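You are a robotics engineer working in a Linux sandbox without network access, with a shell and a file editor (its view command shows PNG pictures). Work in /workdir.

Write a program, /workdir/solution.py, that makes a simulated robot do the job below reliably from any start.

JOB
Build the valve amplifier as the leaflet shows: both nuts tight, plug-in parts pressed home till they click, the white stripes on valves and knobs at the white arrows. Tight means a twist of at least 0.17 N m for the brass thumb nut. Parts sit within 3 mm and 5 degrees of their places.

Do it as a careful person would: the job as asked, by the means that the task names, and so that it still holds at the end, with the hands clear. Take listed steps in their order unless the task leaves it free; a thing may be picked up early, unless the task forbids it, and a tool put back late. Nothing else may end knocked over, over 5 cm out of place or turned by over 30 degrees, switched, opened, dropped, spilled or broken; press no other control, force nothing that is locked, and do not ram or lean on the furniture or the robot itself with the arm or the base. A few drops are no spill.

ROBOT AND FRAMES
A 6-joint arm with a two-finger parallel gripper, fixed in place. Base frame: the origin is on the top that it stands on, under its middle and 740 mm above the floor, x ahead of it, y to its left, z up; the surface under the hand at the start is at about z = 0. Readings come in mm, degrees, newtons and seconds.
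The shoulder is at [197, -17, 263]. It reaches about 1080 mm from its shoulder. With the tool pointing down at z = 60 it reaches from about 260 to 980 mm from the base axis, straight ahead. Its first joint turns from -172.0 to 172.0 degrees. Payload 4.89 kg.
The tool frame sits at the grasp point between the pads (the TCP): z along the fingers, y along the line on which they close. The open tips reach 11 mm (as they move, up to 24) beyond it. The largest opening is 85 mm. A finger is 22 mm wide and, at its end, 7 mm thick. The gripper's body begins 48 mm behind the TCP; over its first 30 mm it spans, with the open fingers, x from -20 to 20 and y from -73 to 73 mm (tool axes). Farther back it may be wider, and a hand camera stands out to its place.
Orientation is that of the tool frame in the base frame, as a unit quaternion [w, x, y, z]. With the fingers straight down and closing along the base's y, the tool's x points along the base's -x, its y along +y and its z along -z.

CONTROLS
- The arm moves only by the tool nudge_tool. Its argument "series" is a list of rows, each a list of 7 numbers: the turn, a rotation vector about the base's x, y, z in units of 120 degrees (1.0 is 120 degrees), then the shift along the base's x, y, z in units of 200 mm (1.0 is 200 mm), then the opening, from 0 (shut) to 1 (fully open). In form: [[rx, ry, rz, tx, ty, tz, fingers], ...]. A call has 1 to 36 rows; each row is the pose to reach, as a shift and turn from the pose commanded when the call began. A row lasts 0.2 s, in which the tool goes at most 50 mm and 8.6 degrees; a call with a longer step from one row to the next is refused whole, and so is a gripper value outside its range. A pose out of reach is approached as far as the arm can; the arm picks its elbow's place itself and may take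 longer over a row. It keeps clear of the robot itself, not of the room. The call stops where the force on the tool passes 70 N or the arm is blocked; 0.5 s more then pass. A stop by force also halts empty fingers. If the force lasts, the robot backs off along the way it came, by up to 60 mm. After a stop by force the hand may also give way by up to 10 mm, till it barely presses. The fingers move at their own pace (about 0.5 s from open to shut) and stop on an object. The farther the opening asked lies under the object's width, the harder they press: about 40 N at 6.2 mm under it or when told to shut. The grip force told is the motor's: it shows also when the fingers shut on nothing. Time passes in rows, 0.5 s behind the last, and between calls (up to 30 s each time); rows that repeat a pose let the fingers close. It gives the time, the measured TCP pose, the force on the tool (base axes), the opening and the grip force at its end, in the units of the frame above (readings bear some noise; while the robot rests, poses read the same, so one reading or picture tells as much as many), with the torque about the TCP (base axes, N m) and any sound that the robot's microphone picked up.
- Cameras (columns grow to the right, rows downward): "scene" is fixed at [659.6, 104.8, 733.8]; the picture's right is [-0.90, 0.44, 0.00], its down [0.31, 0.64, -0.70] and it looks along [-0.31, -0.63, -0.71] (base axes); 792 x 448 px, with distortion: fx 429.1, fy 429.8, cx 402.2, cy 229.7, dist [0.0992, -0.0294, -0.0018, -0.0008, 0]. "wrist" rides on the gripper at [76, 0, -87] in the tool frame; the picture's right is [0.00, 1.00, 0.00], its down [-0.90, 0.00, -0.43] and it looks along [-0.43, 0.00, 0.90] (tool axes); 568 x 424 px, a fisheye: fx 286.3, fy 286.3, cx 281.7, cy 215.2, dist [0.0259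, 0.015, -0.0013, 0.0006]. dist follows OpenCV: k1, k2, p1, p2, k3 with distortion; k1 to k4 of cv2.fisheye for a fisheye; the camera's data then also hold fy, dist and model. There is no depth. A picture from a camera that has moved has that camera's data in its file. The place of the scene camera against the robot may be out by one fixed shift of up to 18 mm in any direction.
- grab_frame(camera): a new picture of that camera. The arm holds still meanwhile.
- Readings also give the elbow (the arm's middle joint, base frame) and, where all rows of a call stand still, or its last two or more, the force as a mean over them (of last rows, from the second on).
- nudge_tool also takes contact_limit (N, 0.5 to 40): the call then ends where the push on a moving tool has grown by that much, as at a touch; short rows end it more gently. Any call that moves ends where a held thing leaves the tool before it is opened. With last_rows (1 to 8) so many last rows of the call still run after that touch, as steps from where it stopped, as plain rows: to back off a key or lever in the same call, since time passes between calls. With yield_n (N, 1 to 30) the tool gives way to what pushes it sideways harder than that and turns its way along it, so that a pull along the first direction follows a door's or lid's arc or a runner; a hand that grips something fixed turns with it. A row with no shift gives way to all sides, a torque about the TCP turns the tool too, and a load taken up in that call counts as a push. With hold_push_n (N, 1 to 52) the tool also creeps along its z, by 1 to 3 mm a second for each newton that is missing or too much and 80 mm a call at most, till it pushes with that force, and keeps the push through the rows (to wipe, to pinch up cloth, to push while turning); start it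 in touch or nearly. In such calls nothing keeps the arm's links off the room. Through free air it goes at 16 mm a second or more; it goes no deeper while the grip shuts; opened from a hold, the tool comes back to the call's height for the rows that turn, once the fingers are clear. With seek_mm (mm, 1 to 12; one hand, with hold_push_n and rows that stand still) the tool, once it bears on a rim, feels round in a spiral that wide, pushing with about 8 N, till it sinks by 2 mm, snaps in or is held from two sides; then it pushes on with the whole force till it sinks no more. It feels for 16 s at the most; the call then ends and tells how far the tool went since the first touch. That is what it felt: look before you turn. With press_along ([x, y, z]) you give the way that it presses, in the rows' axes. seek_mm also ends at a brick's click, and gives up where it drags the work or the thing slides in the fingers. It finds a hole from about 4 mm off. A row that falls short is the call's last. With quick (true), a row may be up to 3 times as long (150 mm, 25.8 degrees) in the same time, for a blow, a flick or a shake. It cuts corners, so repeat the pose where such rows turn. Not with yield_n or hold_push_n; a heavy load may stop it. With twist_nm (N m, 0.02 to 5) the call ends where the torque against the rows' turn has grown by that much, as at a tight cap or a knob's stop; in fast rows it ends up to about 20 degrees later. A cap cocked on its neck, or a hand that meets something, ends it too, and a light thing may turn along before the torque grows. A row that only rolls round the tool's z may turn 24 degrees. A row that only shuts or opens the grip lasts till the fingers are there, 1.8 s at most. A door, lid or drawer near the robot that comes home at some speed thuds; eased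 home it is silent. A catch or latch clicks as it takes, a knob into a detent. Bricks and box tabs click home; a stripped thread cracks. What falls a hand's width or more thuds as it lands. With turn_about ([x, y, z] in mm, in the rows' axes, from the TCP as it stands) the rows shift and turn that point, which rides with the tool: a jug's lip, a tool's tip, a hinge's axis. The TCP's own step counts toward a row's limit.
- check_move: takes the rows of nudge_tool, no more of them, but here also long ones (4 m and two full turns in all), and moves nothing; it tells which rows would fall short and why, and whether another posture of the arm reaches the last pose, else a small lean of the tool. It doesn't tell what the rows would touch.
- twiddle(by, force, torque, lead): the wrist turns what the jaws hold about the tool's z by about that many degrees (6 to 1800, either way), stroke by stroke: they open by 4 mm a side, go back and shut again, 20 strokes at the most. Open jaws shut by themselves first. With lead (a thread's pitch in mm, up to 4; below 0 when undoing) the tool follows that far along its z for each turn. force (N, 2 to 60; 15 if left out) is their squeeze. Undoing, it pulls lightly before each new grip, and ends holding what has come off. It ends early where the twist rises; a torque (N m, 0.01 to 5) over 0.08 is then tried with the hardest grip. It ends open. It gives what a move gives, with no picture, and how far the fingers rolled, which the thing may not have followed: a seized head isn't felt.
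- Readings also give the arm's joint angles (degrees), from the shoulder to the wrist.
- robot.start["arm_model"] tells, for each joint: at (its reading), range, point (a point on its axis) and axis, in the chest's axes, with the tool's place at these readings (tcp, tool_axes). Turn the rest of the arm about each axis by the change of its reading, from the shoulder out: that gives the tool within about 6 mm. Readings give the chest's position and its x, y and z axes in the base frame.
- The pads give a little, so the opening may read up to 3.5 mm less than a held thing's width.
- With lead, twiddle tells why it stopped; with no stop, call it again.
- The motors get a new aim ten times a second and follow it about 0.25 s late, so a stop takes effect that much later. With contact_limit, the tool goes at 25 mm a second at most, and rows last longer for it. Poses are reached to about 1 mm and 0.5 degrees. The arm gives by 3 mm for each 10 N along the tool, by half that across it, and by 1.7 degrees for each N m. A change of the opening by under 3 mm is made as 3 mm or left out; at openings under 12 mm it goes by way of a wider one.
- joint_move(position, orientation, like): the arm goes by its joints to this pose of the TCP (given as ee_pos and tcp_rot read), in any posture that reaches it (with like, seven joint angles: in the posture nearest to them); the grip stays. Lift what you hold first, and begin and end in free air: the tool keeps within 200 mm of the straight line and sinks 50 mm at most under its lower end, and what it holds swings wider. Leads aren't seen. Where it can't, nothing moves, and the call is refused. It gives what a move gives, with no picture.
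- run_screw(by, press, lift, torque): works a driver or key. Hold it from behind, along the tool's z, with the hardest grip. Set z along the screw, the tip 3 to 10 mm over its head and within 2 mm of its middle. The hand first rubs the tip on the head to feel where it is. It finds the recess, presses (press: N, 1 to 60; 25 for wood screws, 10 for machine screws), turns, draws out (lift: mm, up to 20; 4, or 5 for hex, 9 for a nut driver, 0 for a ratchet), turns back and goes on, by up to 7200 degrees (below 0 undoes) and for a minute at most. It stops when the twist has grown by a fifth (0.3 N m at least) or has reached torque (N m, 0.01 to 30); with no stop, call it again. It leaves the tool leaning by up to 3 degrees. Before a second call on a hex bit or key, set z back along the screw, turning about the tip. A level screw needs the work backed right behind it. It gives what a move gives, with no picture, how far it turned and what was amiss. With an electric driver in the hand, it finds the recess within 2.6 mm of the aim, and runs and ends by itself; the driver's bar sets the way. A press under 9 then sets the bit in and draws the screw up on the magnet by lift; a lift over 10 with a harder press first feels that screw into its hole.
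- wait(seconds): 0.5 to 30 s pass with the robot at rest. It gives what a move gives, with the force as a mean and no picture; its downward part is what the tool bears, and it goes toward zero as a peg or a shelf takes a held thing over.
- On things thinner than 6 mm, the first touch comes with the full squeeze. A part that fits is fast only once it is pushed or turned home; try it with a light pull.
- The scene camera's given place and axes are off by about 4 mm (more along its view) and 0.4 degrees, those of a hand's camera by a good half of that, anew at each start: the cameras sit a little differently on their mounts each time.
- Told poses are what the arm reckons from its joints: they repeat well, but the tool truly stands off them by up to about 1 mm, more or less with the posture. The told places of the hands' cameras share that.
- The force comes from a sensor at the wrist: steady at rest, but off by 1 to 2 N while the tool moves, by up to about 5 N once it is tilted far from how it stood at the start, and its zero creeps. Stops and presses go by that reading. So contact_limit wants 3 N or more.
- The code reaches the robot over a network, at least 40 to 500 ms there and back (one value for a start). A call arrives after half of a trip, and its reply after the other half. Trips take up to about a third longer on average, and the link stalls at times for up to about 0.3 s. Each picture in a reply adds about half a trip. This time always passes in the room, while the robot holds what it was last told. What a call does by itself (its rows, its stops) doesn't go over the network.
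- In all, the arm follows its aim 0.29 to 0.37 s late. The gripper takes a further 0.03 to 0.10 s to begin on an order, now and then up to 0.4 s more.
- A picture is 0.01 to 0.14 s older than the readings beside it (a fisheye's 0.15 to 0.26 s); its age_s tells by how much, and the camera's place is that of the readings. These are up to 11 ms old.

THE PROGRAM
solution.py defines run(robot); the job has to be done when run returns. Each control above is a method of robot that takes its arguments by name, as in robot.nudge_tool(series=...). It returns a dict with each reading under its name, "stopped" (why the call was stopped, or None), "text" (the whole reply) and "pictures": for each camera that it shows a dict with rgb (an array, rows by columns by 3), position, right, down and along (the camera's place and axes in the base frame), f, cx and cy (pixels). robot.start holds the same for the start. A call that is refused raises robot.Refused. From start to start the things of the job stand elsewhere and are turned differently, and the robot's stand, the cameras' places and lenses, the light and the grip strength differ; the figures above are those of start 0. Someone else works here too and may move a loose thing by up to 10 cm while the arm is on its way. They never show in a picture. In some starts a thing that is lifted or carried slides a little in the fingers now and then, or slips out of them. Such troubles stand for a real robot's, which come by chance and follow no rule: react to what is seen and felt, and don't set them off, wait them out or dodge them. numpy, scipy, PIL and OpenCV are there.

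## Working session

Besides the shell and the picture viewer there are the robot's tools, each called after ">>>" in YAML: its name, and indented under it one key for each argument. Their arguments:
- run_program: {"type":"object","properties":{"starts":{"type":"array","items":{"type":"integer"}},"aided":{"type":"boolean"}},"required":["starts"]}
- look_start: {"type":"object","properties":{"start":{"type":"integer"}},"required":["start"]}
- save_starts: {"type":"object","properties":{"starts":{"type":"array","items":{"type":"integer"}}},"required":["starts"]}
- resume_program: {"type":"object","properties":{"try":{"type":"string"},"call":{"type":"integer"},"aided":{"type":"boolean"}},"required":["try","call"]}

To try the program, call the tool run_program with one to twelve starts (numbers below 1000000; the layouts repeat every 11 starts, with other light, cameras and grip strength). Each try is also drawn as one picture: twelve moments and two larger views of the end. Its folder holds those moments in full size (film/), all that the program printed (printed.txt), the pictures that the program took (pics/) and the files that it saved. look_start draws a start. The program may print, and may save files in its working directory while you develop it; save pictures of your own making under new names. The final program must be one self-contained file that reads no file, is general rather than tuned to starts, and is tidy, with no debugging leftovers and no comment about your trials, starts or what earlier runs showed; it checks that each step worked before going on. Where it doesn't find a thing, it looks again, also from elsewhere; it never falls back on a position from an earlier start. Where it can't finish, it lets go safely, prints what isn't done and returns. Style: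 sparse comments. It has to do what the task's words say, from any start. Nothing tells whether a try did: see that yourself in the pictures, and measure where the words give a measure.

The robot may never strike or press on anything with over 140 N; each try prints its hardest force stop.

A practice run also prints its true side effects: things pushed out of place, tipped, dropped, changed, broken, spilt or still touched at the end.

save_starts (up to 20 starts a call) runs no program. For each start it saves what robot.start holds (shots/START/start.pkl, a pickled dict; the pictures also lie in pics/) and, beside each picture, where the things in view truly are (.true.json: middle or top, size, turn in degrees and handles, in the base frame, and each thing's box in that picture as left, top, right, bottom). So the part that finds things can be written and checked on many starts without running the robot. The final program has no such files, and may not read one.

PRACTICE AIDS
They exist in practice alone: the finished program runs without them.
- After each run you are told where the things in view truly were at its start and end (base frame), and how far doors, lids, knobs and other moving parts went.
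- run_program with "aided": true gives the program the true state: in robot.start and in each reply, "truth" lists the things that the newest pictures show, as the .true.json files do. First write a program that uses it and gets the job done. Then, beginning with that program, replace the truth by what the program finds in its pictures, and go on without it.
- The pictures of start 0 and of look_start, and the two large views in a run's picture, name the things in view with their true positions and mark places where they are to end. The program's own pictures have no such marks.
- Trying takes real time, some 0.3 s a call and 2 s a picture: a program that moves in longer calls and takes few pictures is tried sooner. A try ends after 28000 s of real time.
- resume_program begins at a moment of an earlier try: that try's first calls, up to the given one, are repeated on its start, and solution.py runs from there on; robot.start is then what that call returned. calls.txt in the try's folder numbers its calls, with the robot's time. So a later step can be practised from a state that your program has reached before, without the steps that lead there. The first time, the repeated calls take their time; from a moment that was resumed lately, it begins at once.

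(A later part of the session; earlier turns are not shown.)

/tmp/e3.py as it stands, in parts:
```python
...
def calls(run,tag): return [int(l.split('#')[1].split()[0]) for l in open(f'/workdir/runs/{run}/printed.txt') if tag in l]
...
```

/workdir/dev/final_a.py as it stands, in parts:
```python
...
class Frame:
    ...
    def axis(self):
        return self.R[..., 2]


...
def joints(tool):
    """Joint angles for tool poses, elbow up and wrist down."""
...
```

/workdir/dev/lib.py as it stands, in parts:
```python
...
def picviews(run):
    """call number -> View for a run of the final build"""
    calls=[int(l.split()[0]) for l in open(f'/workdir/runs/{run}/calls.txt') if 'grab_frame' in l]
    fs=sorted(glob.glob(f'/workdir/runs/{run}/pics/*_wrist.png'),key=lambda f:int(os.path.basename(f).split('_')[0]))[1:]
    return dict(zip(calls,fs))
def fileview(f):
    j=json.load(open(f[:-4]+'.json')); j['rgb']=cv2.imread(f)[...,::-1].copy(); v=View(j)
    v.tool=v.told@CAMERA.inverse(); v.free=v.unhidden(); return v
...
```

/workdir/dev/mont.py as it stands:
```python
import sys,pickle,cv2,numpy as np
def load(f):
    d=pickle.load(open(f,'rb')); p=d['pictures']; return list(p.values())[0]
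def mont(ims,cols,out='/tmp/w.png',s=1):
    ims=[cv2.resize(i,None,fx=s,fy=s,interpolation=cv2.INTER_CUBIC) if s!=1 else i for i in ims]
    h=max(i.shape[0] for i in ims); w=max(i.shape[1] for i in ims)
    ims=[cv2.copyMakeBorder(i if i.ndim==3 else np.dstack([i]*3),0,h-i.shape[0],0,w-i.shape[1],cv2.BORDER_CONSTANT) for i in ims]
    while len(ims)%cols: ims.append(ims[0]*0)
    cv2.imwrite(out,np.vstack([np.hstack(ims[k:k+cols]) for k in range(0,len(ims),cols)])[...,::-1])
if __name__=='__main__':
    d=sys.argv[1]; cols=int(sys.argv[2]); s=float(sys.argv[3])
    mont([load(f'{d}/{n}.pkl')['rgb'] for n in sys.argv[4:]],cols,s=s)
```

View /tmp/w.png

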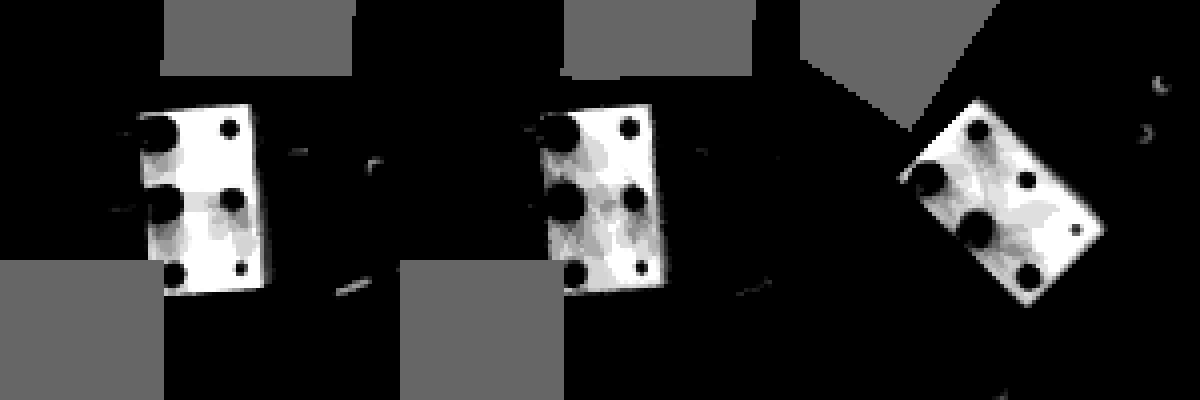

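```bash
cd /workdir && cat > /tmp/s2.py <<'E'
exec(open('/workdir/dev/lib.py').read())
D=picviews('025_start106'); L={int(l.split()[0]):l.split()[1:] for l in open('/workdir/runs/025_start106/calls.txt')}
prev=0
for c in sorted(D):
    if 40<c<400:
        v=fileview(D[c]); print(c,L[c][0],''.join(L[k][2][0] for k in range(prev+1,c)),v.tool.p.round(),v.tool.axis.round(2),joints(v.tool).round())
    prev=c
E
python3 /tmp/s2.py | head -120
```

```text
42 106.1 n [616. 191. 148.] [ 0.17 -0.62 -0.77] [ 21.  32. 103. 131. 130.  98.]
44 109.9 n [330. 161. 140.] [-0.01 -0.07 -1.  ] [  9.  -8. 148. 139.  94.  99.]
46 113.7 n [340. 153. 139.] [-0.07 -0.02 -1.  ] [  5.  -6. 146. 135.  91. 169.]
51 124.9 cnnn [337. 153.  62.] [-0.17 -0.04 -0.99] [  5.  11. 146. 148.  91. -10.]
61 141.5 nnnnnnnnn [527. 200. 156.] [-0.17  0.03 -0.99] [  6.  18. 113. 121.  87.  17.]
63 143.3 n [526. 200. 142.] [-0.18  0.03 -0.98] [  6.  19. 113. 123.  87.  17.]
72 160.7 nnnnnnnn [464. -98. 141.] [ 0.03 -0.06 -1.  ] [-31.   6. 136. 145.  92.  29.]
74 166.2 n [ 479. -108.  140.] [-0.06  0.01 -1.  ] [-32.   9. 129. 135.  91. 163.]
79 176.7 cnnn [ 469. -105.   58.] [ 0. -0. -1.] [-33.  20. 137. 157.  90.  -3.]
89 193.8 nnnnnnnnn [643.  27. 156.] [-0.01 -0.   -1.  ] [-11.  24. 106. 130.  90. -14.]
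91 195.8 n [643.  26. 141.] [ 0. -0. -1.] [-11.  25. 108. 133.  90. -15.]
100 215.0 nnnnnnnn [375.  34. 173.] [-0.14 -0.24 -0.96] [ -7.  -7. 140. 127. 105. 114.]
102 219.0 n [408. -43. 174.] [-0.26  0.07 -0.96] [-27.  -0. 131. 115.  93. 169.]
107 230.8 cnnn [350. -30.  53.] [-0.33  0.18 -0.93] [-32.  14. 143. 135.  91.  -2.]
118 252.0 nnnnnnnnnn [547. 563.  47.] [-0.26 -0.26 -0.93] [40. 61. 53. 93. 92. -5.]
124 263.3 nnnnn [522. 539. 184.] [ 0.04  0.04 -1.  ] [ 38.  35.  85. 123.  90.  -7.]
126 268.7 n [545. 630. 173.] [-0.   -0.28 -0.96] [ 46.  57.  44.  89. 101. 137.]
130 277.6 cnn [545. 561.  45.] [-0. -0. -1.] [ 39.  50.  79. 129.  90.  -6.]
140 294.5 nnnnnnnnn [525. 200. 157.] [ 0. -0. -1.] [  8.  15. 120. 134.  90.   4.]
142 296.4 n [525. 200. 142.] [ 0.  0. -1.] [  8.  16. 120. 137.  90.   4.]
151 312.3 nnnnnnnn [ 381. -166.  184.] [ 0.   -0.07 -1.  ] [-47.  -9. 141. 135.  93.  43.]
153 317.4 n [ 440. -232.  173.] [-0.24  0.14 -0.96] [-46.  12. 116. 114.  95. 165.]
158 328.1 cnnn [ 381. -197.   45.] [-0.  0. -1.] [-52.  19. 144. 163.  90.  -7.]
168 344.9 nnnnnnnnn [643.  26. 157.] [-0.01 -0.   -1.  ] [-11.  24. 106. 129.  90.  -0.]
170 346.8 n [643.  26. 143.] [-0.    0.01 -1.  ] [-11.  25. 107. 132.  90.   0.]
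179 361.1 nnnnnnnn [444.   6. 185.] [ 0.06 -0.03 -1.  ] [-19.  -6. 138. 137.  91.  11.]
181 366.9 n [538.   8. 176.] [-0.27 -0.07 -0.96] [-12.  16. 111. 113.  97. 154.]
185 375.9 cnn [471. -10.  49.] [-0.  0. -1.] [-20.  21. 139. 160.  90.  -5.]
195 392.2 nnnnnnnnn [525. 199. 158.] [-0.  0. -1.] [  8.  15. 120. 134.  90.   4.]
197 394.1 n [525. 200. 143.] [-0.01 -0.01 -1.  ] [  8.  17. 120. 136.  90.   4.]
208 547.6 nnntttnnnn [396.  69. 185.] [-0.03 -0.06 -1.  ] [ -9. -10. 140. 129.  94. 111.]
211 556.7 nn [397. -25. 174.] [-0.07  0.27 -0.96] [ -36.   -8.  138.  118.   80. -142.]
215 565.5 cnn [384.  40.  50.] [-0.2   0.06 -0.98] [-17.  15. 144. 146.  90.  -2.]
226 583.9 nnnnnnnnnn [525. -98.  47.] [-0.18  0.1  -0.98] [-28.  28. 120. 136.  90.   2.]
232 594.7 nnnnn [497. -82. 186.] [ 0.06 -0.03 -1.  ] [-28.   3. 130. 137.  90.   2.]
234 600.3 n [591. -81. 175.] [-0.27 -0.07 -0.96] [-19.  23. 102. 111.  99. 147.]
238 609.0 cnn [526. -99.  48.] [-0.01 -0.   -1.  ] [-28.  26. 128. 154.  90.   2.]
246 622.5 nnnnnnn [643.  26. 158.] [-0.01  0.   -1.  ] [-11.  23. 107. 130.  90.   0.]
248 624.4 n [642.  27. 143.] [ 0.01 -0.01 -1.  ] [-11.  24. 108. 133.  90.   0.]
260 780.2 nnnntttnnnn [644. 148. 139.] [ 0.07  0.02 -1.  ] [  1.  26. 107. 137.  89. -14.]
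262 785.2 n [625. 129. 138.] [-0.02 -0.07 -1.  ] [  1.  26. 107. 132.  94. 106.]
265 794.3 nn [619. 155. 139.] [-0.05  0.05 -1.  ] [   1.   25.  107.  129.   87. -134.]
267 797.4 n [585. 395. 140.] [-0.06  0.03 -1.  ] [  24.   33.   93.  124.   87. -126.]
269 803.3 n [568. 399. 139.] [ 0.07  0.   -1.  ] [ 27.  31.  99. 134.  92.  27.]
273 809.1 cnn [578. 399.  62.] [-0. -0. -1.] [ 26.  40.  97. 136.  90.  -4.]
283 825.8 nnnnnnnnn [569. 105. 176.] [-0. -0. -1.] [ -3.  15. 116. 131.  90.  -7.]
285 828.2 n [570. 105. 127.] [ 0. -0. -1.] [ -3.  20. 119. 139.  90.  -7.]
296 846.6 nnnnnnnnnn [469.  52. 149.] [ 0.07 -0.   -1.  ] [-12.   3. 137. 145.  89. -12.]
298 852.6 n [509.  34. 144.] [-0.24  0.14 -0.96] [ -15.   15.  119.  118.   86. -166.]
303 862.7 cnnn [477.  52.  79.] [-0. -0. -1.] [-11.  17. 136. 153.  90.   3.]
311 876.2 nnnnnnn [551. 144. 181.] [-0.    0.01 -1.  ] [  1.  13. 117. 130.  89.  27.]
313 878.6 n [551. 144. 127.] [ 0. -0. -1.] [  1.  19. 120. 139.  90.  27.]
324 898.0 nnnnnnnnnn [381. -80. 149.] [ 0.01 -0.07 -1.  ] [-36.  -8. 148. 142.  93.  39.]
326 903.0 n [417. -99. 144.] [-0.27  0.07 -0.96] [-33.   7. 129. 121.  95. 163.]
330 912.1 cnn [389. -93.  80.] [-0.12  0.12 -0.98] [-40.  10. 142. 142.  89.   5.]
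340 929.0 nnnnnnnnn [602.  73. 182.] [-0.18  0.03 -0.98] [ -7.  21. 103. 114.  89.   4.]
342 931.4 n [601.  73. 129.] [-0.18  0.03 -0.98] [ -7.  26. 106. 121.  89.   4.]
351 949.2 nnnnnnnn [686. 601. 143.] [ 0.05  0.05 -1.  ] [ 35.  59.  47. 109.  89. -10.]
353 955.1 n [696. 616. 141.] [-0.01 -0.06 -1.  ] [ 36.  69.  25.  91.  93. 141.]
356 965.6 nn [718. 582. 137.] [-0.19  0.2  -0.96] [  28.   66.   33.   95.   74. -107.]
361 978.8 cnnn [723. 574.  80.] [-0.43  0.46 -0.77] [22. 73. 30. 88. 54. 53.]
372 1001.7 nnnnnnnnnn [534. 470.  75.] [ 0.56  0.56 -0.62] [ 28.  51. 120. 221.  77. -10.]
378 1013.6 nnnnn [503. 440. 164.] [ 0.33  0.33 -0.88] [ 30.  24. 120. 171.  83. -14.]
380 1019.7 n [604. 482. 164.] [-0.46 -0.01 -0.89] [  27.   52.   53.   80.   78. -155.]
382 1022.9 n [586. 493. 202.] [-0.07 -0.01 -1.  ] [  32.   38.   74.  108.   88. -163.]
384 1028.7 n [486. 424. 188.] [ 0.19  0.19 -0.96] [ 30.  19. 115. 149.  86. -14.]
386 1033.2 n [504. 553. 188.] [ 0.14 -0.24 -0.96] [ 46.  39.  75. 110. 105. 106.]
388 1037.0 n [564. 548. 142.] [ 0.02 -0.07 -1.  ] [ 38.  44.  74. 116.  94. 113.]
390 1042.8 n [564. 530. 141.] [ 0.02  0.06 -1.  ] [ 35.  40.  82. 125.  88. -40.]
392 1047.9 n [576. 536. 142.] [-0.06  0.02 -1.  ] [  35.   44.   74.  115.   87. -130.]
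396 1058.0 cnn [577. 565.  82.] [-0.17 -0.44 -0.88] [ 41.  67.  37.  79. 103. -25.]
```

View /workdir/runs/025_start106/film.png

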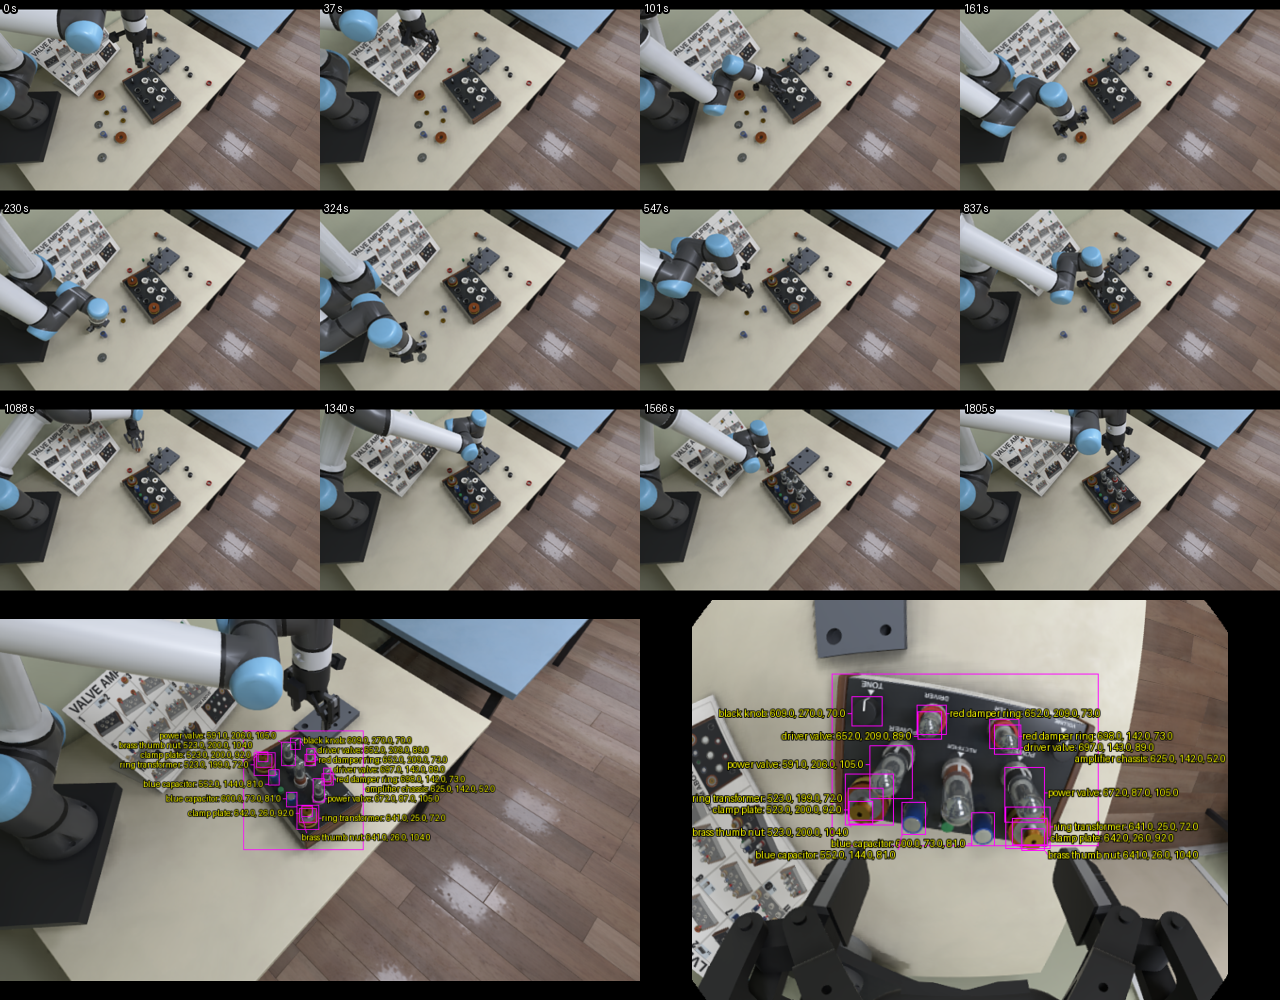

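```bash
cd /workdir; wc -l src/*; cat mk.sh; cat src/a_geo.py src/b_kin.py src/c_arm.py
```

```text
   138 src/a_geo.py
    83 src/b_kin.py
   135 src/c_arm.py
   105 src/d_view.py
    99 src/e_chassis.py
   114 src/f_kinds.py
    39 src/g_colour.py
   162 src/h_bench.py
   256 src/i_find.py
   135 src/j_measure.py
   244 src/k_plan.py
   460 src/m_job.py
  1970 total
#!/bin/sh
cd /workdir
if [ "$1" = final ]; then cat src/[a-y]_*.py | grep -v '#dbg$' > solution.py; else cat src/[a-y]_*.py dev/z_dev.py > solution.py; fi
python3 -c "import solution" && wc -l solution.py
"""Builds the valve amplifier in the order of its leaflet."""
from contextlib import suppress

import cv2
import numpy as np
from scipy import ndimage
from scipy.optimize import least_squares
from scipy.spatial.transform import Rotation

X, Y, Z = np.eye(3)


# ---------------------------------------------------------------- geometry

def norm(v):
    return np.linalg.norm(v, axis=-1)


def unit(v):
    v = np.asarray(v, float)
    return v / (norm(v)[..., None] + 1e-12)


def dot(a, b):
    return (a * b).sum(-1)


def wrap(degrees):
    return (degrees + 180) % 360 - 180


def heading(degrees):
    a = np.radians(degrees)
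    return np.stack([np.cos(a), np.sin(a), 0 * a], -1)


def bearing(v):
    return np.degrees(np.arctan2(v[..., 1], v[..., 0]))


def between(a, b):
    return np.degrees(np.arccos(np.clip(dot(a, b), -1, 1)))


def turn(axis, degrees):
    vector = np.radians(degrees)[..., None] * axis
    return Rotation.from_rotvec(vector.reshape(-1, 3)).as_matrix().reshape(vector.shape[:-1] + (3, 3))


def swing(a, b):
    """The smallest rotation that takes direction a to b."""
    axis = np.cross(a, b)
    return turn(unit(axis) if norm(axis) > 1e-9 else X, between(a, b))


def rotvec(R):
    return Rotation.from_matrix(R).as_rotvec(degrees=True)


def apply(R, v):
    return (R @ np.asarray(v, float)[..., None])[..., 0]


def downward(yaw, pitch=0.0):
    """Tool axes with the camera on the side `yaw`; pitch tips the fingers toward that side."""
    return turn(Z, yaw) @ np.diag([1.0, -1.0, -1.0]) @ turn(Y, pitch)


def grid(*axes):
    return [a.ravel() for a in np.meshgrid(*[np.asarray(a, float) for a in axes], indexing='ij')]


class Frame:
    """One or many rigid poses."""

    def __init__(self, p, R=np.eye(3)):
        self.p, self.R = np.asarray(p, float), np.asarray(R, float)

    def __matmul__(self, other):
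        return Frame(self.p + apply(self.R, other.p), self.R @ other.R)

    def __getitem__(self, i):
        return Frame(self.p[i], self.R[i])

    def inverse(self):
        back = np.swapaxes(self.R, -1, -2)
        return Frame(-apply(back, self.p), back)

    def shifted(self, by):
        p = self.p + by
        return Frame(p, np.broadcast_to(self.R, p.shape[:-1] + (3, 3)))

    def world(self, points):
        return np.asarray(points, float) @ np.swapaxes(self.R, -1, -2) + (self.p if self.p.ndim == 1 else self.p[..., None, :])

    def local(self, points):
        return (points - self.p) @ self.R

    @property
    def axis(self):
        return self.R[..., 2]


class Box:
    def __init__(self, frame, low, high):
        self.frame, self.middle, self.half = frame, np.add(low, high) / 2, np.subtract(high, low) / 2

    def distance(self, points):
        d = np.abs(self.frame.local(points) - self.middle) - self.half
        return norm(np.maximum(d, 0)) + np.minimum(d.max(-1), 0)

    def hit_by(self, origin, rays):
        start, way = self.frame.local(origin) - self.middle, rays @ self.frame.R + 1e-9
        a, b = (-self.half - start) / way, (self.half - start) / way
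        enter, leave = np.minimum(a, b).max(-1), np.maximum(a, b).min(-1)
        return np.where((enter < leave) & (enter > 0), enter, np.inf)


class Drum:
    def __init__(self, frame, radius, low, high):
        self.frame, self.radius, self.middle, self.half = frame, radius, (low + high) / 2, (high - low) / 2

    def distance(self, points):
        q = self.frame.local(points)
        a, b = np.hypot(q[..., 0], q[..., 1]) - self.radius, np.abs(q[..., 2] - self.middle) - self.half
        return np.hypot(np.maximum(a, 0), np.maximum(b, 0)) + np.minimum(np.maximum(a, b), 0)


class Walls:
    """Whatever lies outside all of some solids."""

    def __init__(self, *rooms):
        self.rooms = rooms

    def distance(self, points):
        return -np.min([room.distance(points) for room in self.rooms], 0)


# ---------------------------------------------------------------- the arm's shape

SHOULDER = np.array([60.0, 0.0, 262.9])
UPPER_ARM, FOREARM, WRIST, HAND = 425.0, 392.0, 100.0, 242.0
JOINT_RANGE = np.array([[-168, 168], [-10, 110], [9, 162], [-64, 271], [12, 168], [-172, 172]], float)
PEDESTAL = Box(Frame([0, 0, 0]), (-130, -215, 0), (148, 132, 105))
POST = Drum(Frame([-95, -168, 0]), 38, 0, 1200)
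COLUMN = Drum(Frame([60, 0, 0]), 80, 0, 350)
CAMERA = Frame([75.7, 0, -88.3], np.array([[0, 1, 0], [-0.902, 0, -0.4317], [-0.4317, 0, 0.902]]).T)


def joints(tool):
    """Joint angles for tool poses, elbow up and wrist down."""
    t, x = tool.R[..., 2], tool.R[..., 0]
    centre = tool.p - HAND * t - SHOULDER
    q1 = np.arctan2(centre[..., 1], centre[..., 0]) - np.arcsin(np.clip(134 / norm(centre[..., :2]), -1, 1))
    out = heading(np.degrees(q1))
    lean = np.arctan2(-dot(t, out), -t[..., 2])
    link = np.cos(lean)[..., None] * out - np.sin(lean)[..., None] * Z
    a, b = dot(centre - WRIST * link, out), (centre - WRIST * link)[..., 2]
    q3 = np.arccos(np.clip((a * a + b * b - UPPER_ARM ** 2 - FOREARM ** 2) / (2 * UPPER_ARM * FOREARM), -1, 1))
    q2 = np.arctan2(a, b) - np.arctan2(FOREARM * np.sin(q3), UPPER_ARM + FOREARM * np.cos(q3))
    q5 = np.arccos(np.clip(dot(t, np.cross(Z, out)), -1, 1))
    q6 = np.arctan2(dot(x, np.cross(link, t)), -dot(x, link))
    return np.degrees(np.stack([q1, q2, q3, q2 + q3 - lean, q5, q6], -1))


def skeleton(q):
    """Tool poses for joint angles, with the elbow, the three wrist points and the sideways direction."""
    _, q2, q3, q4, q5, q6 = np.moveaxis(np.radians(q)[..., None], -2, 0)
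    out = heading(q[..., 0])
    side, lean = np.cross(Z, out), q2 + q3 - q4
    elbow = SHOULDER + UPPER_ARM * (np.sin(q2) * out + np.cos(q2) * Z)
    first = elbow + FOREARM * (np.sin(q2 + q3) * out + np.cos(q2 + q3) * Z) + 7 * side
    link = np.cos(lean) * out - np.sin(lean) * Z
    second = first + 127 * side
    third = second + WRIST * link
    t = np.sin(q5) * (-np.cos(lean) * Z - np.sin(lean) * out) + np.cos(q5) * side
    x = -np.cos(q6) * link + np.sin(q6) * np.cross(link, t)
    return Frame(third + HAND * t, np.stack([x, np.cross(t, x), t], -1)), elbow, first, second, third, side


def tip_reach(opening):
    return np.interp(opening, [0, 12, 25, 40, 55, 70, 85], [23.8, 24.3, 23.9, 22.6, 19.8, 16.2, 10.8])


def hand_balls(opening):
    """The hand as balls (x, y, z, radius) in the tool frame."""
    tip, y = tip_reach(opening), opening / 2
    half = [(x, y + 3.5, tip - z, 3.5) for x in (-7.5, 0, 7.5) for z in (3.5, 10, 17, 24, 31)]
    half += [(x, y + 0.5, tip - 0.5, 0.5) for x in (-10.5, 10.5)] + [(x, y + 6.5, tip - 0.5, 0.5) for x in (-10.5, 10.5)]
    half += [(x, y + 10.5, tip - z, 3.5) for x in (-4, 4) for z in (17, 24, 31)]
    half += [(x, y + out, tip - z, 7) for x in (-6, 6) for out, z in ((8, 42), (17, 49), (25.5, 51))]
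    knuckle = np.array([55 + opening / 12, -64 - opening * 0.27])
    half += [(x, *(knuckle * k + np.array([y + 25.5, tip - 51]) * (1 - k)), 8) for x in (-4, 4) for k in (0.25, 0.5, 0.75, 1)]
    half += [(x, (y + 8) * (1 - k) + 13 * k, (tip - 45) * (1 - k) - 78 * k, 7) for x in (-12, 12) for k in (0.1, 0.4)]
    half += [(x, out, -63, 15) for x in (-8, 8) for out in (6, 22)] + [(0, 42, -80, 13), (82, 10, -101, 19), (55, 8, -112, 16)]
    body = [(0, 0, -z, 41) for z in (110, 135, 165, 200)]
    return np.array(half + [(x, -y, z, r) for x, y, z, r in half] + body)


def clearance(tool, opening, obstacles, load=None):
    """For each pose: the room left by the obstacles, the room left by the robot itself, and the hand's lowest point."""
    q = joints(tool)
    reached, elbow, first, second, third, side = skeleton(q)
    balls = hand_balls(opening) if load is None else np.vstack([hand_balls(opening), load])
    hand, size = tool.world(balls[:, :3]), balls[:, 3]
    wrist = np.stack([first, (first + second) / 2, second, (second + third) / 2, third], 1)
    links = np.stack([elbow + 138 * side] + [elbow + (first - elbow) * k for k in np.arange(0, 0.9, 0.14)], 1)
    arm, girth = np.concatenate([wrist, links], 1), np.array([70, 70, 70, 56, 56, 64, 64] + [54] * 6)

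    def gap(things, centres, radii):
        return (np.min([thing.distance(centres) for thing in things], 0) - radii).min(-1)

    bulky = np.concatenate([hand[:, size > 15], wrist[:, 2:]], 1) - (SHOULDER + 138 * side)[:, None]
    way = unit(elbow - SHOULDER)[:, None]
    off = norm(bulky - np.clip(dot(bulky, way), 0, UPPER_ARM)[..., None] * way) - np.r_[size[size > 15], girth[2:5]]
    room = gap([PEDESTAL, *obstacles], np.concatenate([hand, arm], 1), np.r_[size, girth])
    ease = np.min([gap([POST, COLUMN], hand, size), gap([POST], arm, girth), gap([COLUMN], wrist, girth[:5]), off.min(-1) - 70], 0)
    inside = ((q > JOINT_RANGE[:, 0]) & (q < JOINT_RANGE[:, 1])).all(-1) & (norm(reached.p - tool.p) < 1)
    return np.array([room, np.where(inside, ease, -99.0), (hand[..., 2] - size).min(-1)])


# ---------------------------------------------------------------- moving

class Setback(Exception):
    """A step didn't work; it may be tried again."""


class Arm:
    def __init__(self, robot):
        self.robot, self.asked, self.load, self.heard, self.failed = robot, 85.0, None, '', []
        self.note(robot.start)

    def note(self, reading):
        w, x, y, z = reading['tcp_rot']
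        self.pose = Frame(reading['ee_pos'], Rotation.from_quat([x, y, z, w]).as_matrix())
        self.opening, self.force = reading['opening'], np.array(reading['contact_force'], float)
        self.stopped = reading['stopped']
        self.heard += str(reading.get('heard') or '')

    def order(self, control, **arguments):
        try:
            reading = getattr(self.robot, control)(**arguments)
        except self.robot.Refused as refusal:
            raise Setback(f'a move was refused ({refusal})') from refusal
        self.note(reading)
        return reading

    def send(self, turns, shifts, **options):
        rows = np.column_stack([np.divide(turns, 120), np.divide(shifts, 200), np.full(len(turns), self.asked / 85)])
        self.order('nudge_tool', series=rows.tolist(), **options)

    def line(self, goal, step=45, rest=1, **options):
        way, twist = goal.p - self.pose.p, rotvec(goal.R @ self.pose.R.T)
        n = int(np.clip(np.ceil(max(norm(way) / step, norm(twist) / 8)), 1, 36 - rest))
        share = np.minimum(np.arange(1, n + 1 + rest) / n, 1)[:, None]
        self.send(twist * share, way * share, **options)

    def arrive(self, goal, within=5):
        if norm(self.pose.p - goal.p) > within:
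            self.failed.append(goal)
            raise Setback(f'the arm fell short ({self.stopped or "out of reach"})')

    def settle(self, goal):
        for _ in range(2):
            if norm(goal.p - self.pose.p) > 0.3 or norm(rotvec(goal.R @ self.pose.R.T)) > 0.4:
                self.line(goal)

    def feel(self, goal, force, step=4):
        """Moves toward the goal till it meets that force; gives the distance left."""
        way = unit(goal.p - self.pose.p)
        self.line(goal, step, contact_limit=force)
        return (goal.p - self.pose.p) @ way

    def relax(self):
        if norm(self.force) > 5:
            self.line(self.pose.shifted(self.force * [0.1, 0.1, 0.3]))

    def grip(self, opening):
        self.asked = float(np.clip(opening, 0, 85))
        self.line(self.pose, rest=2)

    def route(self, goal, obstacles):
        """Poses, one a row, from here to the goal by way of raised poses where the direct way is too tight."""
        ends = [joints(self.pose), joints(goal)]
        opening = self.asked if self.load is None else self.opening

        def room(poses):
            return clearance(poses, opening, obstacles, self.load)

        def raised(q, pose, height):
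            out = heading(q[0])
            straight = Frame([*pose.p[:2], max(height, pose.p[2])], pose.R)
            reach = np.clip(dot(pose.p - SHOULDER, out), 430, 760)
            level = Frame((SHOULDER + reach * out + 134 * np.cross(Z, out)) * [1, 1, 0] + height * Z, downward(q[0] + 180 - q[5]))
            return [joints(f) for f in (straight, level) if room(f[None]).min() > 0]

        vias = [[[]] + [[q] for height in (240, 330, 430) for q in raised(end, pose, height)] for end, pose in zip(ends, (self.pose, goal))]
        ways = [np.array([ends[0], *a, *b, ends[1]]) for a in vias[0] for b in vias[1]]
        ways.sort(key=lambda way: norm(np.diff(skeleton(way)[0].p, axis=0)).sum() + 20 * len(way))
        at_ends = room(skeleton(np.array(ends))[0])
        best = (-np.inf, None)
        for way in ways:
            poses = skeleton(np.concatenate([self.spread(a, b) for a, b in zip(way, way[1:])]))[0]
            wanted = np.minimum(*[at_ends[:, i, None] - 4 + 0.15 * norm(poses.p - end.p) for i, end in enumerate((self.pose, goal))])
            spare = (room(poses) - np.minimum(wanted, [[18], [5], [18]])).min()
            best = max(best, (spare, poses), key=lambda entry: entry[0])
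            if spare >= 0:
                break
        if best[0] < -12:
            self.failed.append(goal)
            raise Setback('no free way for the arm')
        return best[1]

    @staticmethod
    def spread(a, b):
        poses = skeleton(np.linspace(a, b, 41))[0]
        cost = np.maximum(norm(np.diff(poses.p, axis=0)) / 42, norm(rotvec(poses.R[1:] @ np.swapaxes(poses.R[:-1], 1, 2))) / 7.8)
        run = np.r_[0, np.cumsum(cost + 1e-6)]
        share = np.interp(np.linspace(0, run[-1], int(np.ceil(run[-1])) + 1)[1:], run, np.linspace(0, 1, 41))
        return a + (b - a) * share[:, None]

    def travel(self, goal, obstacles):
        poses, done = self.route(goal, obstacles), 0
        while done < len(poses.p):
            left = len(poses.p) - done
            rows = list(range(done, done + (left if left <= 21 else 18)))
            done = rows[-1] + 1
            part = poses[rows + rows[-1:]]
            self.send(rotvec(part.R @ self.pose.R.T), part.p - self.pose.p)
            self.arrive(part[-1], 6)

    def reaches(self, poses, obstacles):
        """Asks whether the arm could travel to the first of these poses and go on through the others."""
        try:
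            way = self.route(poses[0], obstacles)
        except Setback:
            return False
        poses = [way[i] for i in range(0, len(way.p), 1 + len(way.p) // 24)] + poses
        turns = [np.zeros(3)]
        for pose in poses:
            short = rotvec(pose.R @ self.pose.R.T)
            turns.append(min((short, short - 360 * unit(short)), key=lambda twist: norm(twist - turns[-1])))
        rows = [[*twist / 120, *(pose.p - self.pose.p) / 200, self.asked / 85] for twist, pose in zip(turns[1:], poses)]
        with suppress(self.robot.Refused):
            return 'would fall short' not in self.robot.check_move(series=rows)['text']
        return True

    def shunned(self, poses):
        """How often a move to about these poses has failed."""
        return sum(((norm(poses.p - pose.p) < 40) * (0.35 * (poses.axis @ pose.axis > 0.993) + 0.65 * (dot(poses.R, pose.R).sum(-1) > 2.94))
                    for pose in self.failed), np.zeros(len(poses.p)))

    def look(self):
        return View(self.robot.grab_frame(camera='wrist')['pictures']['wrist'], self.pose, self.opening)
```

```bash
cd /workdir; cat src/k_plan.py
```

```text
# ---------------------------------------------------------------- planning

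SPINS = np.arange(0, 360, 15.0)


def below(height):
    return Box(Frame([0, 0, 0]), (-3000, -3000, -500), (3000, 3000, height))


def around(obstacles, point, reach=330):
    """The obstacles that matter to a hand near this point, without those that stand right under or over it."""
    return [thing for thing in obstacles if not isinstance(thing, Drum) or 4 < norm((thing.frame.p - point)[:2]) < reach]


def load_balls(held):
    kind = held.kind
    radius = min(kind.radius, kind.length / 2)
    ring = (kind.radius - radius) * heading(np.arange(0, 360, 60.0)) if kind.radius > radius else np.zeros((1, 3))
    points = (np.linspace(radius, kind.length - radius, 4)[:, None, None] * Z + ring).reshape(-1, 3)
    return np.c_[held.frame.world(points), np.full(len(points), radius + 2)]


def lifted(tool, height, load=None):
    """The tool pose straight above, with the hand and its load at that height or higher."""
    balls = hand_balls(25) if load is None else np.vstack([hand_balls(25), load])
    lowest = (tool.world(balls[:, :3])[..., 2] - balls[:, 3]).min(-1)
    return tool.shifted(np.maximum(height - lowest, 0)[..., None] * Z)


def survey_poses(chassis, count, obstacles, done):
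    """Tool poses that see the most of the table that earlier views have seen the least of."""
    x, y = grid(np.arange(-780, 781, 40), np.arange(-780, 781, 40))
    cells = chassis.p + np.c_[x, y, 0 * x]
    cells = cells[(np.hypot(x, y) < (760 if done else 640)) & Bench.in_reach(cells) & (PEDESTAL.distance(cells) > 0)]

    def sees(eyes):
        c = (cells - eyes.p[..., None, :]) @ eyes.R
        up, side = np.degrees(np.arctan2(-c[..., 1], c[..., 2])), np.degrees(np.arctan2(c[..., 0], np.hypot(c[..., 1], c[..., 2])))
        return ((up < 38) & (np.abs(side) < 47) & ((up > -7) | (up > -30) & (np.abs(side) < 15))) * np.minimum(430 / norm(c), 1.2) ** 1.5

    worth = np.interp(norm(cells - chassis.p), [350, 640], [1, 0.35]) * np.prod([1 - 0.5 * sees(view.eye) for view in done], 0)
    x, y, yaw = grid(np.arange(-480, 481, 60), np.arange(-480, 481, 60), [90, 135, 180, 225, 270])
    p = chassis.p + np.c_[x, y, 345 + 0 * x]
    poses = Frame(p, downward(bearing(p - SHOULDER) + yaw))[np.hypot(x, y) < (500 if done else 370)]
    poses = poses[clearance(poses, 85, obstacles).min(0) > 15]
    good, chosen = sees(poses @ CAMERA), []
    for _ in range(count):
        chosen.append((good @ worth).argmax())
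        worth = worth * (1 - 0.5 * good[chosen[-1]])
        good[norm((poses @ CAMERA).p - (poses @ CAMERA).p[chosen[-1]]) < 70] = 0
    return [poses[i] for i in chosen]


def viewpoint(arm, obstacles, target, slant, distance, earlier=(), side=None):
    """A tool pose that sees the target about so many degrees off the vertical, and from a new side or the given one."""
    yaw, pitch, far = grid(SPINS, [-40, -28, -16, -4, 10, 24], distance * np.array([1, 1.2, 1.5, 1.9]))
    poses = aimed(target, yaw, pitch, far)
    eyes = (poses @ CAMERA).p
    sight = unit(eyes - target)
    q = joints(poses)
    cost = (np.abs(between(sight, Z) - slant) / 8 + 5 * np.log(far / distance) + 9 * arm.shunned(poses)
            + norm((q - joints(arm.pose)) * [2, 1, 1, 1, 1, 1]) / 120)
    if side is not None:
        cost = cost + between(unit(sight * [1, 1, 0]), side) / 4
    for view in earlier:
        cost = cost + 5 * np.maximum(1 - between(sight, unit(view.eye.p - target)) / (1.5 * slant + 15), 0)
    line = target + sight[:, None] * np.arange(25, 200, 9.0)[:, None]
    obstacles = around(obstacles, target, 400)
    cost = cost + 6 * (np.min([thing.distance(line).min(-1) for thing in obstacles], 0) < 6)
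    for group in np.array_split(np.argsort(cost), 8):
        room, ease, _ = clearance(poses[group], 85, obstacles + [below(TALLEST)])
        free = (room > 18) & (ease > 8)
        if free.any():
            return poses[group[free.argmax()]]
    raise Setback('no place to look from')


class Grasps:
    """Ways to hold a part across a given width, as tool poses in its frame.

    The fingers lean by `pitch` from the part's axis; their tips lie `aside` of that axis and at a `height` above the foot.
    `back` is how far the open hand withdraws, `tilt` how far from upright the part is to be let go.
    """

    def __init__(self, kind, width, gap, rows):
        self.kind, self.width, self.gap, self.opening, self.rows = kind, width, gap, width + gap, np.array(rows, float)
        self.spin, self.pitch, aside, height, self.tilt, self.cost = self.rows.T
        R, lean = downward(self.spin, self.pitch), np.radians(self.pitch)
        self.tools = Frame(aside[..., None] * heading(self.spin) + height[..., None] * Z - tip_reach(width) * R[..., 2], R)
        self.back = (10 + np.maximum((kind.length - height) * np.cos(lean), -height * np.cos(lean))
                     + aside * np.sin(lean) + kind.radius * np.abs(np.sin(lean)))

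    def __getitem__(self, i):
        return Grasps(self.kind, self.width, self.gap, self.rows[i])


def holds(kind, radius, pitch, tilt):
    """Places for the fingertips (aside, height) where the pads bite at that radius and the part can be set down; their cost."""
    aside, height = grid(np.arange(-15, 15.1, 1.0), np.arange(-12, kind.length + 12, 1 + kind.length // 40))
    sin, cos = np.sin(np.radians(pitch)), np.cos(np.radians(pitch))

    def inside(points, half, deepest):
        a, h = points[:, 0] - aside[:, None], points[:, 1] - height[:, None]
        return np.min([half - np.abs(a * cos + h * sin), h * cos - a * sin, deepest - h * cos + a * sin], 0)

    sides = np.array([(r, z) for r, low, high, _ in kind.drums for z in np.arange(low + 0.4, high, 0.8)])
    line, wider = sides[sides[:, 0] == radius] * [0, 1], sides[sides[:, 0] > radius][::2]
    bite, fouls = inside(line, 11, 30), np.zeros(len(aside), bool)
    for share in (-1, 0, 1) if len(wider) else ():
        fouls |= inside(np.c_[share * np.sqrt(wider[:, 0] ** 2 - radius ** 2), wider[:, 1]], 12, 45).max(1) > -1
    fouls |= (inside(kind.corners, 26, 999) > 0).any(1, where=(kind.corners[:, 1] - height[:, None]) * cos > 60)
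    up = np.array([-np.sign(pitch) * np.sin(np.radians(tilt)), np.cos(np.radians(tilt))])
    spare = np.c_[aside, height] @ up - 11 * abs(up @ [cos, sin]) - (kind.corners @ up).min()
    cost = (9 / np.clip(bite.max(1), 0.1, 8) + 8 / np.clip((bite > 0.5).sum(1), 1, 14) + np.maximum(2.5 - spare, 0) / 3
            + np.abs(line[bite.argmax(1), 1] - kind.balance) / 40)
    return np.c_[aside, height, cost][(bite.max(1) > 2.2) & (spare > 0.5) & ~fouls]


def loose_grasps(part, radius, gap, ways):
    """The firmest grasps that keep the fingertips off the ground, for each way (pitch, tilt, cost) and each side."""
    kind, up, rows = part.kind, part.frame.R.T @ Z, []
    rolls = np.arange(-37.5, 38, 7.5)
    spins = SPINS if part.level else np.r_[rolls, rolls + 180] + bearing(up)
    ground = kind.corners @ [norm(up[:2]), up[2]]
    for pitch, tilt, extra in ways:
        pads = holds(kind, radius, pitch, tilt)
        for spin, R in zip(spins, downward(spins, pitch)):
            slant = between(R[:, 2], -up)
            spare = (pads[:, :2] @ [heading(spin) @ up, up[2]] - 11 * abs(R[:, 0] @ up) - (radius + gap / 2 + 7) * abs(R[:, 1] @ up)
                     - ground.min())
            cost = (pads[:, 2] + extra + np.maximum(3 - spare, 0) / 2 + max(slant - 45, 0) / 8 + 4 * abs(R[:, 1] @ up) + (13 - gap) / 3)
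            zones = np.where((spare > 1.2) & (slant < 71), pads[:, 1] // 24 * (kind.length > 40), np.nan)
            for zone in np.unique(zones[np.isfinite(zones)]):
                i = np.where(zones == zone, cost, np.inf).argmin()
                rows.append((spin, pitch, *pads[i, :2], tilt, cost[i]))
    return Grasps(kind, 2 * radius, gap, np.reshape(rows, (-1, 6)))


def approach(tool, grasp, skyline):
    """The poses by which the open hand comes to a tool pose."""
    near = tool.shifted(-np.multiply(grasp.back, tool.axis.T).T)
    return [lifted(near, skyline), near, tool]


def effort(arm, tools, grasps, obstacles, skyline):
    """The cost of working at these tool poses: tight room and joints near their ends; infinite where the hand doesn't fit."""
    room, ease, lowest = clearance(tools, grasps.opening, obstacles)
    cost = np.where((room > 0.3) & (ease > -22) & (lowest > 0.4), 0.0, np.inf)
    i = np.nonzero(cost == 0)[0]
    if len(i):
        over, near, tools = [poses[i] for poses in approach(tools, grasps, skyline)]
        path = [tools.shifted(9 * Z), tools.shifted(35 * Z), lifted(tools, skyline + 20), near, near.shifted(40 * Z), over]
        room, ease_above, _ = np.min([clearance(poses, grasps.opening, obstacles) for poses in path], 0)
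        ease, roll = np.minimum(ease[i], ease_above), np.abs(joints(tools)[:, 5])
        tight = np.maximum(11 - room, 0) ** 2 / 9 + np.maximum(6 - ease, 0) / 4 + 4 * (ease < 1) + np.maximum(roll - 155, 0) / 8
        cost[i] = np.where((room > 1) & (ease > -22), tight + 6 * arm.shunned(tools) + roll / (40 if grasps.kind is NUT else 300), np.inf)
    return cost


def plan_direct(arm, bench, part, seat):
    """The cheapest way straight to the seat: cost, grasp, and the part's frame on the seat."""
    kind, best = part.kind, (np.inf, None, None)
    here, there = [around(bench.obstacles(part), point) for point in (part.middle, seat.p)]
    for pitch in (0,) if kind in (NUT, RING) else (0, 10, -10, 20, -20, 32, -32, 45, -45):
        aside, height = np.clip(pitch / 5, -6, 6) * np.cos(np.radians(pitch)), kind.tips + 11 * abs(np.sin(np.radians(pitch)))
        for gap in (13, 7):
            extra = abs(pitch) * (0.4 if kind.length < 30 else 0.15) + (13 - gap) / 3
            if extra >= best[0]:
                continue
            grasps = Grasps(kind, kind.width, gap, [(spin, pitch, aside, height, 0, 0) for spin in SPINS])
            take = effort(arm, part.frame @ grasps.tools, grasps, here, bench.skyline(part.middle))
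            put = effort(arm, seat @ grasps.tools, grasps, there, bench.skyline(seat.p))
            if kind.stripe:
                stripe_shown = np.cos(np.radians(SPINS)) * np.sin(np.radians(27 - 0.85 * pitch))
                take = put = (take + put + np.clip(40 * (0.48 - stripe_shown) + np.abs(wrap(SPINS)) / 12, 0, 9) * kind.domed) / 2
            if take.min() + put.min() + extra < best[0]:
                spun = Frame([0, 0, 0], turn(Z, SPINS[put.argmin()] - SPINS[take.argmin()]))
                best = (take.min() + put.min() + extra, grasps[take.argmin()], seat @ spun)
    return best


def free_spots(bench, part):
    """Open places on the table, in easy reach."""
    cells = bench.cells[::5, ::5].reshape(-1, 3)
    cells = cells[(bench.inland(cells) > 60) & (np.abs(norm((cells - SHOULDER)[:, :2]) - 630) < 200)]
    room = np.min([thing.distance(cells + 12 * Z) for thing in bench.obstacles(part)], 0)
    cost = (np.maximum(120 - room, 0) + np.maximum(170 - bench.inland(cells), 0) * 0.7 + norm(cells - bench.chassis.p) / 25
            + np.abs(norm((cells - SHOULDER)[:, :2]) - 620) / 15 + 999 * (room < 55))
    spots = []
    for cell in cells[np.argsort(cost)]:
        if len(spots) < 5 and all(norm(cell - spot) > 90 for spot in spots):
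            spots.append(cell)
    return spots


def plan_aside(arm, bench, part, grasp, spots):
    """Where to set down a part in this grasp: the cost and its frame there. It is laid only so that it can be stood up next."""
    kind, best = grasp.kind, (np.inf, None)
    R = turn(Z, SPINS) @ turn(Y, np.sign(grasp.pitch) * grasp.tilt) @ turn(Z, -grasp.spin)
    height = -(kind.corners @ heading(90 - grasp.tilt)[:2]).min()
    righting = Grasps(kind, grasp.width, 13, (0, -52, 0, kind.balance, 0, 0))
    for rank, spot in enumerate(spots):
        if rank < best[0]:
            places, obstacles = Frame(spot + height * Z - kind.length / 2 * R[..., 2] * [1, 1, 0], R), around(bench.obstacles(part), spot)
            put = effort(arm, places @ grasp.tools, grasp, obstacles, bench.skyline(spot)) + rank
            if grasp.tilt == 90:
                lying = Frame(places.p, turn(Z, bearing(places.axis)) @ np.array([Z, -Y, X]).T)
                put += np.minimum(effort(arm, lying @ righting.tools, righting, obstacles, bench.skyline(spot)), 15)
                put += np.abs(wrap(bearing(places.axis) - bearing(spot - SHOULDER) - 90)) / 45
            best = min(best, (put.min(), places[put.argmin()]), key=lambda plan: plan[0])
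    return best


def ways_down(part):
    """Pitch, tilt and cost of the ways to set a part down: on its foot, so that it falls on its foot, or else on its side."""
    kind, ways = part.kind, []
    for pitch in (0, 12, 22, 32, 42, 52, 62, 72, 82, 92, 102, 110, 116, 124, 132, 140, 148, 156):
        if pitch <= 72:
            ways.append((pitch, 0, pitch / 30 + max(pitch - 52, 0) / 10))
        if kind.length < 2 * kind.radius and 6 < pitch - 46 < kind.tipping - 8:
            ways.append((pitch, pitch - 46, 2 + pitch / 25))
        elif pitch > 52 and kind is not PLATE and not part.upright:
            ways.append((pitch, 90, 18 + max(pitch - 135, 0) / 6))
    return ways + [(-pitch, tilt, cost) for pitch, tilt, cost in ways if pitch]


def plan_staging(arm, bench, part, ways):
    """The cheapest way to bring a part to an open place."""
    kind, best, options = part.kind, (np.inf, None, None), []
    obstacles, spots = around(bench.obstacles(part), part.middle), free_spots(bench, part)
    for radius in {r for r, _, _, colour in kind.drums if r > 7.5 and colour != OPEN}:
        for gap in (13, 7):
            grasps = loose_grasps(part, radius, gap, ways)
            take = grasps.cost + effort(arm, part.frame @ grasps.tools, grasps, obstacles, bench.skyline(part.middle))
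            for pitch, tilt in set(zip(grasps.pitch, grasps.tilt)):
                i = np.where((grasps.pitch == pitch) & (grasps.tilt == tilt), take, np.inf).argmin()
                options.append((take[i], grasps[i]))
    for take, grasp in sorted(options, key=lambda option: option[0]):
        if take < best[0]:
            put, place = plan_aside(arm, bench, part, grasp, spots)
            best = min(best, (take + put, grasp, place), key=lambda plan: plan[0])
    return best
```

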